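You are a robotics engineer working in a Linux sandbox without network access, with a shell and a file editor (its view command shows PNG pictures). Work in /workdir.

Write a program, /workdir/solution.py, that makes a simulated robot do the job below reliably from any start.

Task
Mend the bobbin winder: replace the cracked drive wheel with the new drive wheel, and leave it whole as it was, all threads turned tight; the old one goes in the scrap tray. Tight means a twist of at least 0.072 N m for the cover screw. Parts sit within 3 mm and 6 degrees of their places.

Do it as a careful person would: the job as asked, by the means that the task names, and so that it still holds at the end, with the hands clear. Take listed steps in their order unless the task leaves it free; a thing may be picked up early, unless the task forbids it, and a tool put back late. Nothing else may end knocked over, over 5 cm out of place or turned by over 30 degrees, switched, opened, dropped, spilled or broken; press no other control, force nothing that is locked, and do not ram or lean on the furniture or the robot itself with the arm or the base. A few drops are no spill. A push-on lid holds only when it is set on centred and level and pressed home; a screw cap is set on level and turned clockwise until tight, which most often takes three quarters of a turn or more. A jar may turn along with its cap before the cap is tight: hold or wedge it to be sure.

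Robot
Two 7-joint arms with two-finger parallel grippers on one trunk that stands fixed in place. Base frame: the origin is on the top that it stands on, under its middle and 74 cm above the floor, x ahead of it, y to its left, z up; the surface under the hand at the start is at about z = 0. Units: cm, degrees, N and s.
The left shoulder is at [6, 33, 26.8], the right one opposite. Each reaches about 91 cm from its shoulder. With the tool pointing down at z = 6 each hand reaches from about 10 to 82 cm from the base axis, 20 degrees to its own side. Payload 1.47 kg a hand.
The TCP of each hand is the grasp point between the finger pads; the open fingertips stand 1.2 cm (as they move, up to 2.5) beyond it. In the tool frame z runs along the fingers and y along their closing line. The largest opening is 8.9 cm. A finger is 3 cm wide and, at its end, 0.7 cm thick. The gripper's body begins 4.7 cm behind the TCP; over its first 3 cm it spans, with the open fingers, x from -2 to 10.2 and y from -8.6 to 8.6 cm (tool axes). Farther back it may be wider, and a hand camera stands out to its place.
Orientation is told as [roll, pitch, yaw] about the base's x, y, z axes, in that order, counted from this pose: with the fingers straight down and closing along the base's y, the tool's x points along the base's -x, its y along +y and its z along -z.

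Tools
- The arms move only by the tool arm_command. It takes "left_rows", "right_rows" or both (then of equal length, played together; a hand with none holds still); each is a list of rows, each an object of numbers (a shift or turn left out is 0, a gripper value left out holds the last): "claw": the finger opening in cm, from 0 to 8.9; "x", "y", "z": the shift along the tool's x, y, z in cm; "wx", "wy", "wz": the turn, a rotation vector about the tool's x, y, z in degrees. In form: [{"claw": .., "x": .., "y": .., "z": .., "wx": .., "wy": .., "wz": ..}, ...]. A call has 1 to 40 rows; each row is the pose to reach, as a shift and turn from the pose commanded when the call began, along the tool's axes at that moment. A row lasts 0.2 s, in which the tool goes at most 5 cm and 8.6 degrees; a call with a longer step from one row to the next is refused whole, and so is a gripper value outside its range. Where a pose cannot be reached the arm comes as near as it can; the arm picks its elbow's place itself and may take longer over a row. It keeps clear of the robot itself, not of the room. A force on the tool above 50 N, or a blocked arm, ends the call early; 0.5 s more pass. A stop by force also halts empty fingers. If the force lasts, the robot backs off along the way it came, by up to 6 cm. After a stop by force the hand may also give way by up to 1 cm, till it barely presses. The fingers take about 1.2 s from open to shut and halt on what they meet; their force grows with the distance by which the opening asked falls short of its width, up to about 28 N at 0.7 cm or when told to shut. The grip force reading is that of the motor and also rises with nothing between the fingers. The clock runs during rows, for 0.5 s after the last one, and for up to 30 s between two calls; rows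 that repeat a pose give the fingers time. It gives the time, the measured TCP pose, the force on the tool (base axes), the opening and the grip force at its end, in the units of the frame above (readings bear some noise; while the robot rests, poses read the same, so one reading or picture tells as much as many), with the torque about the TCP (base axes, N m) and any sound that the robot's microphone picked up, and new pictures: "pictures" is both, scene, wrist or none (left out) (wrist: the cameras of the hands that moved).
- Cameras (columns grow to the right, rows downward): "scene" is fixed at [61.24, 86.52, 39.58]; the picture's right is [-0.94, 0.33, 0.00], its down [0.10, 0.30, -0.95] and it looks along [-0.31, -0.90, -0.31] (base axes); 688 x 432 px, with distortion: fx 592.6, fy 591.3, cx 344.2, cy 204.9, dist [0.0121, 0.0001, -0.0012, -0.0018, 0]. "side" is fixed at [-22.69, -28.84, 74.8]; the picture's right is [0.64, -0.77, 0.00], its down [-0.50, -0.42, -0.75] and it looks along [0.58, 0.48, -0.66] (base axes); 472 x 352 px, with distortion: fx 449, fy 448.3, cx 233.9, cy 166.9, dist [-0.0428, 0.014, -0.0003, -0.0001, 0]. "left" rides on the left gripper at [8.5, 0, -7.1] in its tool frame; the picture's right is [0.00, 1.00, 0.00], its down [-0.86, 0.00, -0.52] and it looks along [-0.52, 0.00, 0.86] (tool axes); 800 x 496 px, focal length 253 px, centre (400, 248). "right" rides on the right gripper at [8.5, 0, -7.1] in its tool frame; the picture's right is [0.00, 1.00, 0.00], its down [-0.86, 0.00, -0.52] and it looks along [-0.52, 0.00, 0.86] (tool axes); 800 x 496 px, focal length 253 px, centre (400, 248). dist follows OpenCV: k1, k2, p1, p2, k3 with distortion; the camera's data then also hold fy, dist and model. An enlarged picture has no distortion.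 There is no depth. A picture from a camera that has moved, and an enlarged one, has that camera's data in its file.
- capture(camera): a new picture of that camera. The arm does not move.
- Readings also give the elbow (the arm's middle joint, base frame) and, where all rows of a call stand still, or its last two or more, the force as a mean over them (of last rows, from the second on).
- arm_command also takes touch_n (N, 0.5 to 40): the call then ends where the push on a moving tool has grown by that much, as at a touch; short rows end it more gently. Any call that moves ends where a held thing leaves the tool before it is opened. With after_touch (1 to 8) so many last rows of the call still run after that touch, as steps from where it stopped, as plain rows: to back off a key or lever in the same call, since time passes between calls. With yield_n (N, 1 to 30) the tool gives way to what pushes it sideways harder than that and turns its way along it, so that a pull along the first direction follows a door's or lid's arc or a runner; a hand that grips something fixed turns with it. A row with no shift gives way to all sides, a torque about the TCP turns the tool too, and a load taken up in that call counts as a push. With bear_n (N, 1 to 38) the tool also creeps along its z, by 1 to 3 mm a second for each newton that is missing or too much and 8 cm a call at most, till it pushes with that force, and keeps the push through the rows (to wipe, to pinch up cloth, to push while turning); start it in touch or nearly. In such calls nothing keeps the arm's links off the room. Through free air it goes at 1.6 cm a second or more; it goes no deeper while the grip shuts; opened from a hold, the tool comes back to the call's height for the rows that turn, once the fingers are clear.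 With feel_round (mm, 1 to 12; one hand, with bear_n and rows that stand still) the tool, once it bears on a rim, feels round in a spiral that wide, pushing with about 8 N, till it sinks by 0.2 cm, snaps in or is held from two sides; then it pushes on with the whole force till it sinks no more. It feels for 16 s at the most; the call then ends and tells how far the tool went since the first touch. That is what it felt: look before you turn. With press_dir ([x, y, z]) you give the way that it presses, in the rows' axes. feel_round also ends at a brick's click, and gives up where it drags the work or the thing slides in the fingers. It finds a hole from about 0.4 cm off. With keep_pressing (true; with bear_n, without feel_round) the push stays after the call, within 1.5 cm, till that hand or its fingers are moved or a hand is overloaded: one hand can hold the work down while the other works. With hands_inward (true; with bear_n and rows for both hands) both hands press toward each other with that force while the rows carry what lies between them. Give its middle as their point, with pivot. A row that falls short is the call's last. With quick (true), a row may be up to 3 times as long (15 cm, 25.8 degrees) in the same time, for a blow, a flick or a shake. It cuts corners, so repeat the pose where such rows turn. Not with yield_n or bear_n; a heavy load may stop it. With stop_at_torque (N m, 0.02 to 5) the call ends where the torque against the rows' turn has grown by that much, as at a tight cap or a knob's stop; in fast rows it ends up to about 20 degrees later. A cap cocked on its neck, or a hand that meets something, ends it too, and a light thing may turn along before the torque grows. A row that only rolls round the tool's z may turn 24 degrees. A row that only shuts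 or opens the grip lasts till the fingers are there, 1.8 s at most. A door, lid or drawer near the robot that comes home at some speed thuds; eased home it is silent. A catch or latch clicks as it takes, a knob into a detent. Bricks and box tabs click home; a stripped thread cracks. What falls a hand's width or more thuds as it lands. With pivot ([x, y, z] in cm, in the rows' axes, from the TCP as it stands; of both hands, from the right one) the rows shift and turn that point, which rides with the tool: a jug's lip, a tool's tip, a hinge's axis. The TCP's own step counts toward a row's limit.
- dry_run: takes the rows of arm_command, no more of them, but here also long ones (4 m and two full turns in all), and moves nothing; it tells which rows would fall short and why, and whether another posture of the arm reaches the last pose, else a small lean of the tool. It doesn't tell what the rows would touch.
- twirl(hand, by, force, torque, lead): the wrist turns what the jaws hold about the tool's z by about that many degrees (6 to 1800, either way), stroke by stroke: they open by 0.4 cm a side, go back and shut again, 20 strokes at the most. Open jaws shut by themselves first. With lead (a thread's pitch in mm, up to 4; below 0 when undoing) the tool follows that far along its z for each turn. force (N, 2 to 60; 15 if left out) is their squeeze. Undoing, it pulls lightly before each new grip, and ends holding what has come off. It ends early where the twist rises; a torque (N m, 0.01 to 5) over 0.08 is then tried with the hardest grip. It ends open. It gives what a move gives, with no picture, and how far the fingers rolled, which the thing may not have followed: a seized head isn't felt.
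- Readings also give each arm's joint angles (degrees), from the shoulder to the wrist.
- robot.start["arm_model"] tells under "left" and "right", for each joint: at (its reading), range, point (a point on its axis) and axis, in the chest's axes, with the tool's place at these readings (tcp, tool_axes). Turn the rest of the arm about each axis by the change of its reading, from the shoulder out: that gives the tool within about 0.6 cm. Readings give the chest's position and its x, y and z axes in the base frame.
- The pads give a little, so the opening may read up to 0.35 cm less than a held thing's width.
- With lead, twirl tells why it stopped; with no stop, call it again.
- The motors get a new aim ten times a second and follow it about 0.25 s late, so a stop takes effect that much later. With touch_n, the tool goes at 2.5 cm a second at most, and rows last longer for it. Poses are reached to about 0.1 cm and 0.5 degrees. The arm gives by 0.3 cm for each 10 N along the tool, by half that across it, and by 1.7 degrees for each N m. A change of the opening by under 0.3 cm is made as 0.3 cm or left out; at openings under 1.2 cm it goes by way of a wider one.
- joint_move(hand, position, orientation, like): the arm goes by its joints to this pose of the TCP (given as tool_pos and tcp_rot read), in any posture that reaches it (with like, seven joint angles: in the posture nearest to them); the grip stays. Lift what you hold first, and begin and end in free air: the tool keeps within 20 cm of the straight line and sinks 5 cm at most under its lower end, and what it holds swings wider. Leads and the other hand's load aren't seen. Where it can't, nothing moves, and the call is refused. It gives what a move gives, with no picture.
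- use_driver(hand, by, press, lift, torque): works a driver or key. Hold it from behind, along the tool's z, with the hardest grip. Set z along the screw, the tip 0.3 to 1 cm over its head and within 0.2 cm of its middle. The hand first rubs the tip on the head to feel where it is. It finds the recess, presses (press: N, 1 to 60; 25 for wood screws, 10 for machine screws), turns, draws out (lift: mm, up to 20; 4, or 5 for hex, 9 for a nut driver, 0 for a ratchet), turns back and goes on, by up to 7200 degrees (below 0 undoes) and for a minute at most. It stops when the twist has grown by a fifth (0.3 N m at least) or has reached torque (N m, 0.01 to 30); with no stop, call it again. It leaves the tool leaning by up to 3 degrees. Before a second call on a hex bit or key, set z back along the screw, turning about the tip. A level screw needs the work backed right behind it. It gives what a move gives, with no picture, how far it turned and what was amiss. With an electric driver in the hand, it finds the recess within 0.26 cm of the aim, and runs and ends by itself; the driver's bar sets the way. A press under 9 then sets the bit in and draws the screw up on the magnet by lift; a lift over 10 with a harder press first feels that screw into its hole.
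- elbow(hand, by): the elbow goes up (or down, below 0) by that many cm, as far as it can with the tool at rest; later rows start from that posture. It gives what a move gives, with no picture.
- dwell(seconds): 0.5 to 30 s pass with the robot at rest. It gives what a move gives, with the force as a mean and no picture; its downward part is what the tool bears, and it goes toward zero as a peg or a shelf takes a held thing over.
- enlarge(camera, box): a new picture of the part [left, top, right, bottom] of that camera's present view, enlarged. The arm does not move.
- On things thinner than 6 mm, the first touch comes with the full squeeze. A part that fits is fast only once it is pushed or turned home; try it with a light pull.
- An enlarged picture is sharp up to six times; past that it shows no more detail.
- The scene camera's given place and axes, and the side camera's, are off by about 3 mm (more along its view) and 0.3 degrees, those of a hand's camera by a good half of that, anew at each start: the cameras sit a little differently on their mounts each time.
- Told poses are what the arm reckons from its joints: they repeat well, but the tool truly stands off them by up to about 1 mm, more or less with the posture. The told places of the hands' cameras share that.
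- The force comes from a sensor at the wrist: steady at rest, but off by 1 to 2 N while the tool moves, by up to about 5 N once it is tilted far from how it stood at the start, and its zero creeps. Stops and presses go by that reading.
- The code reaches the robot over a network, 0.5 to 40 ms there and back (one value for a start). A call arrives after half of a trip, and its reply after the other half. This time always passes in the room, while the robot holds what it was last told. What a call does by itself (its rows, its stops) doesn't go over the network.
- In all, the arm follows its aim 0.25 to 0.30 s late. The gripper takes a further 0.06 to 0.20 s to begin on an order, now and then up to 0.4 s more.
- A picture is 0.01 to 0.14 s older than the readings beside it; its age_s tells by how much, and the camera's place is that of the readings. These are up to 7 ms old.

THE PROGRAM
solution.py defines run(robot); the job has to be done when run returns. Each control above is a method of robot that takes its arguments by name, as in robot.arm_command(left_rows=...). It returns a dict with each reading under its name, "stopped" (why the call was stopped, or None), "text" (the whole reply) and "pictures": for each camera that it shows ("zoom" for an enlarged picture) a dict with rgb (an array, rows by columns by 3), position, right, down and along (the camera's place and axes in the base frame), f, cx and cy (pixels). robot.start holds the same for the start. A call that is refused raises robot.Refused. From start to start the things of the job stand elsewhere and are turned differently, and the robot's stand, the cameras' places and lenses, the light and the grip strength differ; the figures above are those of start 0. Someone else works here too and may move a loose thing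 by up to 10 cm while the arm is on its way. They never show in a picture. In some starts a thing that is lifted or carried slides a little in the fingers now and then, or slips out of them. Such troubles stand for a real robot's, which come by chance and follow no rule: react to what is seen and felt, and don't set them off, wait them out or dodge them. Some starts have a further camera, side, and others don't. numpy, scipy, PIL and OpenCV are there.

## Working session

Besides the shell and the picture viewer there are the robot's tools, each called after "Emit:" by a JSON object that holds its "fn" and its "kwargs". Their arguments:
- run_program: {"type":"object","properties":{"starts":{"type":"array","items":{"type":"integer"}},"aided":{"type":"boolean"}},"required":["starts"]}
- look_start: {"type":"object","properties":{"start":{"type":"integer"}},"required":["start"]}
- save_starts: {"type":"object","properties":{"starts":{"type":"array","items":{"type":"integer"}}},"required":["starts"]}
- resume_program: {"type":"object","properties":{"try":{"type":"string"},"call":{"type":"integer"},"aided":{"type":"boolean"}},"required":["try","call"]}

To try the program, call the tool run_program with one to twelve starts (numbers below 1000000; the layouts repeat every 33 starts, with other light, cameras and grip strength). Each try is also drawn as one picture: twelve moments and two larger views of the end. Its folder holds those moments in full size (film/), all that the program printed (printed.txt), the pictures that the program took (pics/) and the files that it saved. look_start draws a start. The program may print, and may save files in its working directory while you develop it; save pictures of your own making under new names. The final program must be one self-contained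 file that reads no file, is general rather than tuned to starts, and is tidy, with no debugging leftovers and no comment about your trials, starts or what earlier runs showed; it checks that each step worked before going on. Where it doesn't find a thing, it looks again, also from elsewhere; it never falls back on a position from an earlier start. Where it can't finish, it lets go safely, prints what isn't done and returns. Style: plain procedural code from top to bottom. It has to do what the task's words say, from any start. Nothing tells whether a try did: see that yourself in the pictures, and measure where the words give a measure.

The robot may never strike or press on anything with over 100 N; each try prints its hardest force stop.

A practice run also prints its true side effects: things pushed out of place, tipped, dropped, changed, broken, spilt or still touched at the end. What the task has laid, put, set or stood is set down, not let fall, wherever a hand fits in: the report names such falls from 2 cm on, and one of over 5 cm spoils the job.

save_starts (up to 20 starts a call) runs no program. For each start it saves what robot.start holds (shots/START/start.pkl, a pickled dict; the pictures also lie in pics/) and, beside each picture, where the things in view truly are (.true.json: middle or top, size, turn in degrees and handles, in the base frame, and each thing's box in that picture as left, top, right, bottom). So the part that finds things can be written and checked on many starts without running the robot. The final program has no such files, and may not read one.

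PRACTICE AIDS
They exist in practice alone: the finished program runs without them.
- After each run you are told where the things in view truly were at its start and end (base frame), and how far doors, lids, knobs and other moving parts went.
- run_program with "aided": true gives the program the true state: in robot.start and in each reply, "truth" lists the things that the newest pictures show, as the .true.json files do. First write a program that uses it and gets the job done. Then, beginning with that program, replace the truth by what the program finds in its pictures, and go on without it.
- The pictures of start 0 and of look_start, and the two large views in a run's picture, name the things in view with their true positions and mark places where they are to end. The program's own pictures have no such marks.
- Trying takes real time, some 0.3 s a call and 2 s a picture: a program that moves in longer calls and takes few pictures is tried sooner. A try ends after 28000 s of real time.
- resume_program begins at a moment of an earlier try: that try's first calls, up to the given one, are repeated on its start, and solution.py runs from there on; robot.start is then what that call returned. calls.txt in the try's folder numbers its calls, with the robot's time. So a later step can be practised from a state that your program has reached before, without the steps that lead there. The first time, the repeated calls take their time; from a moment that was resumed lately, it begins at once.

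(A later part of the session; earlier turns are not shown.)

View /workdir/v/a.png

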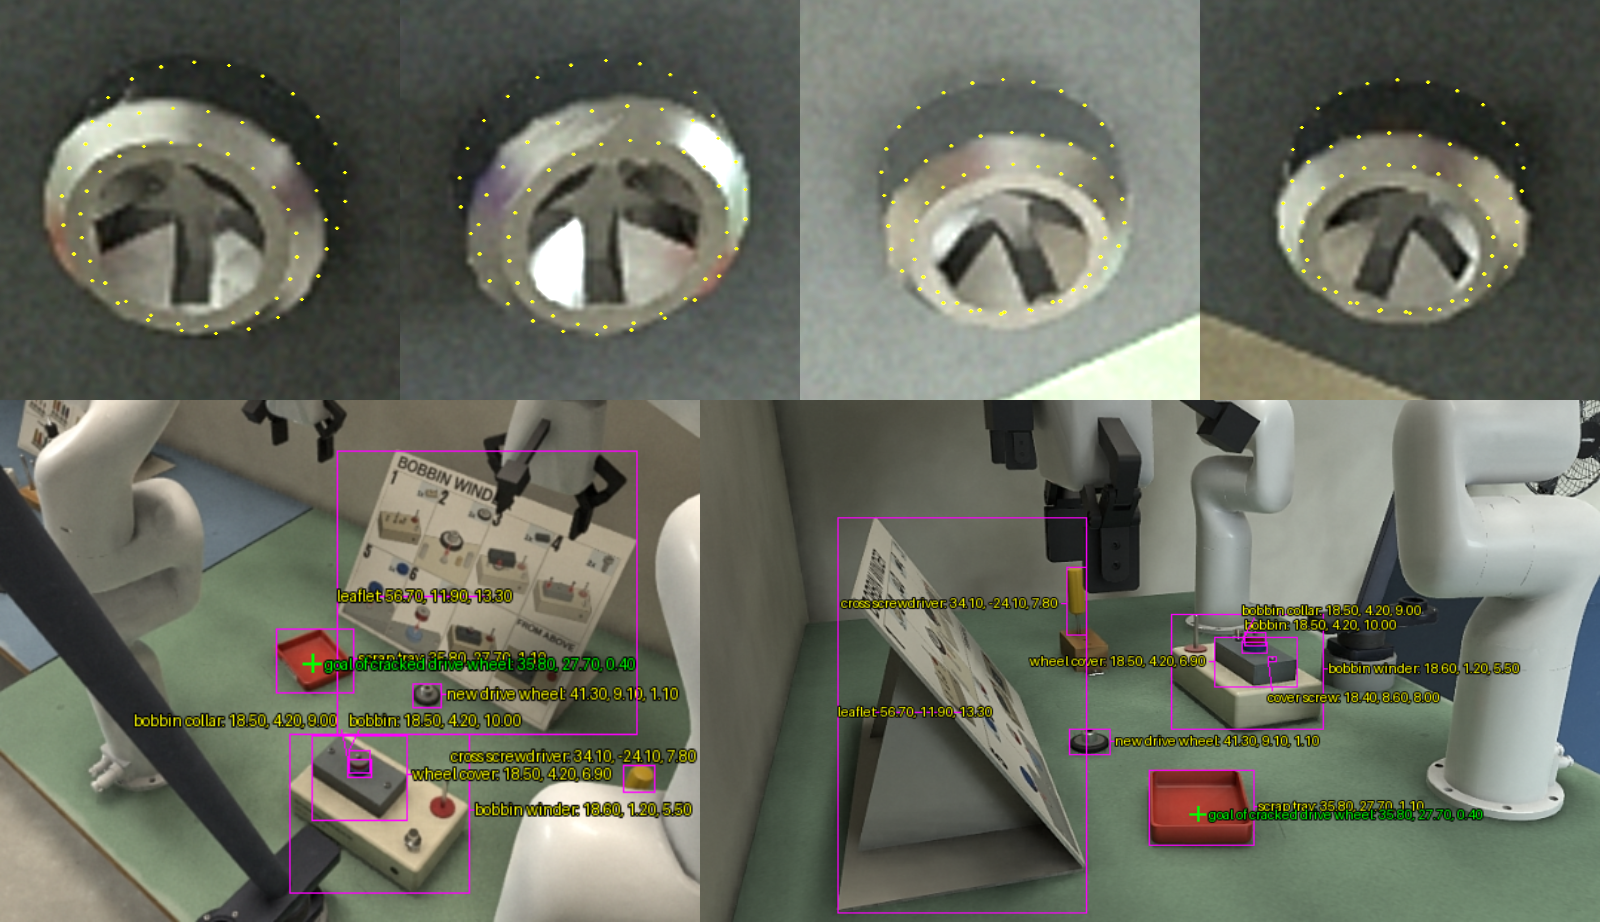

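```bash
cd /workdir && for r in 016 019; do echo "== $r"; awk '/^def run/{p=1} p' runs/${r}_start0/solution.py; head -c 3500 runs/${r}_start0/printed.txt; done; echo == 008; awk '/^def run/{p=1} p' runs/008_start0/solution.py;  head -c 3000 runs/008_start0/printed.txt
```

```text
== 016
def run(robot):
    begin(robot)
    h='right'
    undo(C+4.4*EX,8.62,8)
    undo(C-4.4*EX,8.5,11)
    move(h,aim[h][0]+[0,0,2])
    play({h:swing(h,[34.1,-24.1,27],0)},quick=True)
    move(h,*at_tip([34.14,-24.1,6],0)); save('hole',close_up(h,around([34.14,-24.1],2,4,6)),h)
    move(h,*at_tip([34.14,-24.1,0.2],0),shift=.5,touch_n=4); st('in')
    claw(h,5)
    move(h,aim[h][0]+[0,0,10])
    tr(['driver'])
    play({h:swing(h,C+[0,0,18],YAW)},{h:8.8},quick=True)
    save('c0',close_up(h,around(C,6,5,11)),h)
elbow 131.4 [18.62 -0.04 10.95] F [0.4, -0.2, -0.7] T [0.04, 0.05, 0.0] [ 60 -23   8 139   4  65  -3] 
start 133.3 [18.55 -0.21  9.91] F [0.1, -0.1, -1.0] T [0.01, 0.02, 0.0] [ 37 -26  28 140  15  64 122] 
turn 136.4 [18.61 -0.23  8.65] F [-0.3, -2.3, 6.1] T [-0.2, 0.09, -0.01] [  81  -23  -10  142   -6   60 -130] 
turn 142.7 [18.62 -0.24  8.7 ] F [-0.4, -2.0, 6.5] T [-0.19, 0.07, -0.01]  
turn 149.2 [18.61 -0.24  8.78] F [-0.9, -1.4, 6.3] T [-0.19, 0.17, -0.01]  
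turn 155.5 [18.58 -0.24  8.81] F [-0.8, -2.0, 6.0] T [-0.18, 0.05, 0.0]  
turn 161.8 [18.62 -0.24  8.89] F [-0.7, -2.3, 6.4] T [-0.24, 0.07, -0.01]  
turn 168.1 [18.64 -0.2   8.91] F [0.0, -0.6, 5.3] T [-0.09, 0.02, 0.0]  
       [('cover screw', [18.4, 8.6, 8.0], -88.0, 0), ('cover screw', [18.6, -0.2, 8.5], 110.0, 0)]
turn 174.4 [18.62 -0.22  8.89] F [0.1, -1.2, 4.2] T [-0.12, -0.02, 0.0]  
       [('cover screw', [18.4, 8.6, 8.0], -88.0, 0), ('cover screw', [18.6, -0.2, 8.5], 23.0, 0)]
turn 180.8 [18.6  -0.22  8.88] F [-0.7, -1.0, 4.5] T [-0.12, 0.08, 0.02]  
       [('cover screw', [18.4, 8.6, 8.0], -88.0, 0), ('cover screw', [18.6, -0.2, 8.5], -67.0, 0)]
elbow 187.8 [18.41  8.78 10.99] F [0.2, 0.1, -0.9] T [0.0, 0.03, 0.0] [ 46  -7  26 123   4  64  -3] 
start 189.7 [18.34  8.55  9.94] F [0.3, -0.1, -1.1] T [0.01, 0.04, -0.01] [ 36  -8  35 125   6  61 130] 
turn 192.8 [18.4   8.53  8.43] F [-0.6, -1.0, 4.2] T [-0.08, 0.05, -0.01] [  50   -6   24  127    2   58 -137] 
turn 199.1 [18.38  8.54  8.48] F [-0.6, -2.5, 6.4] T [-0.29, 0.11, -0.01]  
turn 205.6 [18.39  8.56  8.54] F [-0.5, -2.6, 6.7] T [-0.3, 0.07, -0.01]  
turn 211.9 [18.38  8.53  8.59] F [-0.8, -2.3, 6.3] T [-0.26, 0.06, -0.01]  
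turn 218.2 [18.39  8.57  8.65] F [-0.7, -2.3, 6.4] T [-0.31, 0.05, -0.01]  
turn 224.8 [18.43  8.56  8.72] F [-0.7, -2.9, 6.4] T [-0.28, 0.07, 0.0]  
turn 231.3 [18.39  8.57  8.76] F [-0.8, -1.9, 6.2] T [-0.19, 0.05, -0.01]  
turn 237.6 [18.39  8.54  8.82] F [-0.8, -1.9, 5.7] T [-0.18, 0.06, -0.01]  
turn 243.8 [18.42  8.61  8.82] F [-0.5, -1.9, 5.9] T [-0.22, 0.07, 0.0]  
       [('cover screw', [18.4, 8.6, 8.5], 114.0, 0), ('cover screw', [18.6, -0.2, 8.5], -63.0, 0)]
turn 250.2 [18.41  8.59  8.83] F [-0.8, -1.6, 5.7] T [-0.18, 0.04, -0.01]  
       [('cover screw', [18.4, 8.6, 8.5], 26.0, 0), ('cover screw', [18.6, -0.2, 8.5], -63.0, 0)]
turn 256.5 [18.41  8.59  8.83] F [-0.5, -0.2, 3.8] T [0.01, 0.07, 0.0]  
       [('cover screw', [18.4, 8.6, 8.5], -62.0, 0), ('cover screw', [18.6, -0.2, 8.5], -63.0, 0)]
in 269.0 [ 34.11 -24.14   0.36] F [-0.2, 0.0, 0.2] T [0.03, -0.02, 0.02]  stopped in row 12 (right hand): the forc
claw t 270.1 [34.05, -24.13, 12.7] [0.1, -0.9, 0.0] F [-0.1, -0.1, -0.1] T [0.03, -0.01, 0.01] w 4.96  
       [('cross screwdriver', [34.1, -24.3, 7.8], -90.0, 2)]
== 019
def run(robot):
    global TIP,TILT
    begin(robot)
    h='right'
    D=np.array([34.12,-24.15,.5])
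    move(h,C+[0,0,22]); pics=[]
    for y in(-70,0):
        play({h:swing(h,D+[0,0,19],y)},quick=True)
        pics.append(close_up(h,around(D,2,3,15.2))); save(f'd{len(pics)}',pics[-1],h)
    def scene(x,i): return camera(pics[i],M),driver(D+x[:3],turn([x[3],x[4],0]))+[box([0,0,0],np.eye(3),[0,-50,0],[50,0,4.])]
    x,q=fit(pics,scene,np.zeros(5),[.2,.2,.02,2,2],(40,30,20,12,8,5,3)); print(x,q,fit.sd); draw(pics,scene,x,'d_.png')
    Rd=turn([x[3],x[4],0]); g=D+x[:3]+Rd@[0,0,12.3]
    move(h,g+Rd@[0,0,6],Rd@attitude(0),claw=5); move(h,g); claw(h,0)
    move(h,g+[0,0,13])
    S=C+4.4*EX
    az=heading(S-base(h)); am=az-180
    play({h:swing(h,S+[0,0,24],am)},quick=True)
    now.update(bot[0].elbow(hand=h,by=30))
    pic=close_up(h,around(S,1,11.5,20)); save('dh',pic,h)
    TIP,TILT,scene,x=in_hand(h,driver,np.array([0,0,12.3]),DOWN,pic,[.4,.2,.05,1,3,0]); draw([pic],scene,x,'dh_.png',1)
    a0=am+135; z=8.9
    play({h:[at_tip(S+[0,0,10.3],a) for a in np.linspace(am,a0,7)]},quick=True); st('start',True)
    for k in range(12):
        if z>8.6:
            play({h:[at_tip(S+[0,0,z+.3],a0)]+[at_tip(S+[0,0,z-.4],a) for a in a0-np.linspace(0,270,12)]},quick=True); st('turn',k==0)
        else:
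            play({h:[at_tip(S+[0,0,z+.3],a0),at_tip(S+[0,0,z-.4],a0)]})
            for a in a0-np.arange(1,19)*15:
                play({h:[at_tip(S+[0,0,z-.4],a)]})
                if now['right_wrist_torque'][2]>.035: break
            st('slow %d'%(a0-a))
            if now['right_wrist_torque'][2]>.035: break
        z=tip_now()[2]-.03
        tr(['cover screw'])
        play({h:[at_tip(S+[0,0,z+.8],a) for a in a0-np.r_[270,np.linspace(270,0,12)]]},quick=True)
    tr(['cover screw'])
    for k in range(16):
        a-=4 if k<10 else 10
        play({h:[at_tip(S+[0,0,z-.4],a)]*2}); print(a0-a,np.round(tip_now()[2],2),now['right_ft_force'][2],now['right_wrist_torque'][2],[l for l in now['text'].split('\n') if 'sound' in l],end='; ')
        if k%4==3: tr(['cover screw'])
[-0.0084898   0.01570925 -0.00109332  1.0708406   0.09994304] 0.5080645161290323 [0.01751677 0.01778028 0.01548118 0.091991   0.10021175]
claw t 372.2 [34.13, -24.38, 12.81] [0.9, 0.1, -0.1] F [0.1, -0.1, 0.1] T [0.04, -0.01, -0.01] w 2.6  
in hand [ 0.127  0.041  0.007 -0.206  1.02   0.   ] 0.8131868131868132 [0.02  0.007 0.037 0.065 0.108]
start 378.5 [18.63 -0.16 10.26] F [-0.2, -0.1, -0.5] T [0.02, -0.04, 0.0] [  58  -24   10  140    4   63 -138] 
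turn 381.6 [18.61 -0.21  8.9 ] F [-1.2, -2.4, 8.8] T [-0.21, 0.15, -0.01] [ 10 -37  51 140  31  69 108] 
       [('cover screw', [18.3, 8.6, 8.5], -60.0, 0), ('cover screw', [18.6, -0.2, 8.4], 26.0, 0)]
turn 387.9 [18.6  -0.2   8.82] F [-1.4, -2.0, 8.4] T [-0.23, 0.16, 0.0]  
       [('cover screw', [18.3, 8.6, 8.5], -60.0, 0), ('cover screw', [18.6, -0.2, 8.4], 116.0, 0)]
turn 395.0 [18.58 -0.16  8.78] F [-1.3, -1.7, 6.3] T [-0.17, 0.11, 0.0]  
       [('cover screw', [18.3, 8.6, 8.5], -60.0, 0), ('cover screw', [18.6, -0.2, 8.3], -153.0, 0)]
turn 401.4 [18.58 -0.16  8.69] F [-0.8, -0.9, 6.0] T [-0.06, 0.11, 0.0]  
       [('cover screw', [18.3, 8.6, 8.5], -60.0, 0), ('cover screw', [18.6, -0.2, 8.2], -63.0, 0)]
turn 408.1 [18.59 -0.22  8.63] F [-1.0, -2.4, 6.5] T [-0.18, 0.05, 0.01]  
       [('cover screw', [18.3, 8.6, 8.5], -60.0, 0), ('cover screw', [18.6, -0.2, 8.2], 27.0, 0)]
turn 414.4 [18.58 -0.19  8.57] F [-1.3, -1.8, 6.4] T [-0.17, 0.12, 0.0]  
       [('cover screw', [18.3, 8.6, 8.5], -60.0, 0), ('cover screw', [18.6, -0.2, 8.1], 118.0, 0)]
slow 270 432.2 [18.57 -0.16  8.49] F [-0.8, -2.7, 6.5] T [-0.22, 0.16, 0.01]  
       [('cover screw', [18.3, 8.6, 8.5], -60.0, 0), ('cover screw', [18.6, -0.2, 8.1], -152.0, 0)]
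slow 270 449.8 [18.6  -0.19  8.42] F [0.3, -1.9, 6.4] T [-0.17, 0.02, 0.01]  
       [('cover screw', [18.3, 8.6, 8.5], -60.0, 0), ('cover screw', [18.6, -0.2, 8.0], -61.0, 0)]
slow 15 455.0 [18.62 -0.17  8.4 ] F [-0.8, -2.4, 8.1] T [-0.25, 0.08, 0.15]  
       [('cover screw', [18.3, 8.6, 8.5], -60.0, 0), ('cover screw', [18.6, -0.2, 8.0], -76.0, 0)]
19.0 8.4 8.2 0.16 []; 23.0 8.43 8.1 0.15 []; 27.0 8.38 8.2 0.19 []; 31.0 8.38 8.5 0.26 [];        [('cover screw', [18.3, 8.6, 8.5], -60.0, 0), ('cover screw', [18.6, -0.2, 8.0], -92.0, 0)]
35.0 8.42 8.0 0.25 []; 39.0 8.42 8.3 0.29 []; 43.0 8.42 7.9 0.34 []; 47.0 8.41 7.4 0.31 [];        [('cover screw', [18.3, 8.6, 8.5], -60.0, 0), ('cover screw', [18.6, -0.2, 8.0], -105.0, 0)]
51.0 8.41 7.4 0.3 []; 55.0 8.41 5.9 0.26 []; 65.0 8.39 5.1 0.23 []; 75.0 8.37 5.5 0.39 [];        [('cover screw', [18.3, 8.6, 8.5], -60.0, 0), ('cover screw', [18.6, -0.2, 8.0], -112.0, 0)]
85.0 8.38 5.5 0.49 []; 95.0 8.38 5.8 0.5 []; 105.0 8.38 5.4 0.64 []; 115.0 8.36 5.3 0.61 [];        [('cover screw', [18.3, 8.6, 8.5], -60.0, 0), ('cover screw', [18.6, -0.2, 8.0], -147.0, 0)]
== 008
def run(robot):
    upd(robot.start)
    h='right'; R=rot_of([0,0,35]); l='left'
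    p,RL=pose(l)
    mv(robot,l,p-[0,0,1.5],RL,touch_n=4,step=0.3)
    upd(robot.arm_command(left_rows=[{}]*10,bear_n=30,keep_pressing=True,press_dir=list(map(float,RL.T@[0,0,-1])))); info(l); print(st.r['text'][:300])
    r=robot.enlarge(camera='scene',box=[300,100,540,270]); save('s1',r['pictures']['zoom'])
    claw(robot,h,0)
    p0=pose(h)[0]
    for i in range(16):
        upd(robot.arm_command(right_rows=[{'z':-0.15}]*2)); info(h); info(l,'       L')
    truth(robot)
    zoom(robot,h,'c2',[320,230,480,330])
    mv [21.73  8.4   9.82] t 46.5 pos [21.74, 8.37, 11.17] [0.0, -44.9, -145.1] F [-0.2, 0.3, 0.8] T [-0.05, 0.07, 0.03] w 0.0 g 22.9 stopped in row 2 (left hand): the force on the tool changed by as much as was asked; the commanded pose now lies on the row's line, as far along as the tool got 
     t 49.1 pos [21.8, 8.38, 11.09] [-0.5, -45.6, -145.0] F [-7.0, 2.9, 29.7] T [-0.05, 0.49, -0.01] w 0.0 g 22.3 None 
time_s: 49.1
left_tool_pos: [21.8, 8.38, 11.09]
left_tcp_rot: [-0.5, -45.6, -145.0]
left_ft_force: [-7.0, 2.9, 29.7]
left_mean force: [-6.53, 2.96, 27.65]
left_still pressing with: 30
left_wrist_torque: [-0.05, 0.49, -0.01]
left_width: 0.0
left_finger_force: 22.3
left_joint angles: [-18.1, -9.1, 47.
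    claw 0.00 t 50.7 pos [18.51, 4.19, 11.04] [0.1, -0.1, 34.9] F [1.1, -1.4, 0.3] T [-0.05, -0.03, 0.0] w 3.0 g 27.7 None 
     t 51.6 pos [18.51, 4.18, 11.04] [0.2, -0.1, 35.0] F [1.0, 0.6, -3.0] T [-0.01, -0.01, 0.0] w 3.0 g 28.2 None 
           L t 51.6 pos [21.81, 8.37, 11.09] [-0.4, -45.6, -145.1] F [-7.0, 2.9, 29.7] T [-0.05, 0.5, -0.01] w 0.0 g 21.6 None 
     t 52.5 pos [18.51, 4.18, 11.04] [0.2, -0.1, 35.0] F [1.7, 3.2, -8.1] T [0.01, -0.03, 0.01] w 3.0 g 27.7 None 
           L t 52.5 pos [21.81, 8.37, 11.09] [-0.4, -45.6, -145.1] F [-7.1, 2.9, 29.9] T [-0.04, 0.45, 0.0] w 0.0 g 22.1 None 
     t 53.5 pos [18.52, 4.18, 11.04] [0.2, -0.1, 35.0] F [2.3, 4.5, -10.6] T [0.0, -0.05, 0.01] w 3.0 g 27.7 None 
           L t 53.5 pos [21.81, 8.37, 11.09] [-0.4, -45.6, -145.1] F [-7.1, 2.9, 29.9] T [-0.06, 0.45, 0.01] w 0.0 g 22.4 None 
     t 54.4 pos [18.52, 4.18, 11.04] [0.2, -0.1, 35.0] F [3.3, 6.9, -15.5] T [0.05, -0.09, 0.01] w 3.0 g 28.6 None 
           L t 54.4 pos [21.81, 8.37, 11.09] [-0.4, -45.6, -145.1] F [-7.0, 2.8, 29.8] T [-0.06, 0.47, -0.01] w 0.0 g 22.1 None 
     t 55.4 pos [18.51, 4.18, 11.04] [0.2, -0.1, 35.0] F [3.8, 8.1, -17.9] T [0.07, -0.13, 0.03] w 3.0 g 27.7 None 
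           L t 55.4 pos [21.81, 8.37, 11.09] [-0.4, -45.6, -145.1] F [-6.9, 2.8, 29.7] T [-0.06, 0.49, -0.02] w 0.0 g 21.7 None 
     t 56.3 pos [18.52, 4.2, 11.98] [0.3, -0.1, 34.9] F [0.1, 0.0, -0.1] T [0.0, 0.01, 0.0] w 3.0 g 27.4 None 
           L t 56.3 pos [21.81, 8.37, 11.09] [-0.4, -45.6, -145.1] F [-7.0, 2.8, 29.8] T [-0.05, 0.47, -0.01] w 0.0 g 22.4 None 
     t 57.3 pos [18.51, 4.22, 12.07] [0.2, -0.1, 34.9] F [0.2, 0.0, 0.0] T [0.0, 0.02, -0.01] w 3.0 g 28.6 None 
           L t 57.3 pos [21.81, 8.37, 11.09] [-0.4, -45.6, -145.1] F [-6.9, 2.8, 29.8] T [-0.05, 0.46, -0.01] w 0.0 g 22.1 None 
     t 58.2 pos [18.5, 4.15, 12.29] [0.2, -0.1, 34.9] F [0.2, 0.0, 0.0] T [0.01, 0.02, -0.01] w 3.0 g 28.2 None 
           L t 58.2 pos [21.81, 8.37, 11.09] [-0.4, -45.6, -145.1] F [-6.8, 2.7, 29.7] T [-0.05, 0.48, -0.02] w 0.0 g 21.9 None 
     t 59.1 pos [18.48, 4.17, 12.37] [0.2, -0.1, 34.9] F [0.2, -0.1, 0.1] T [0.02, 0.02, 0.0] w 3.0 g 27.8 None 
           L t 59.1 pos [21.82, 8.37, 11.09] [-0.4, -45.6, -145.1] F [-6.8, 2.8, 29.7] T [-0.05, 0.47, -
```

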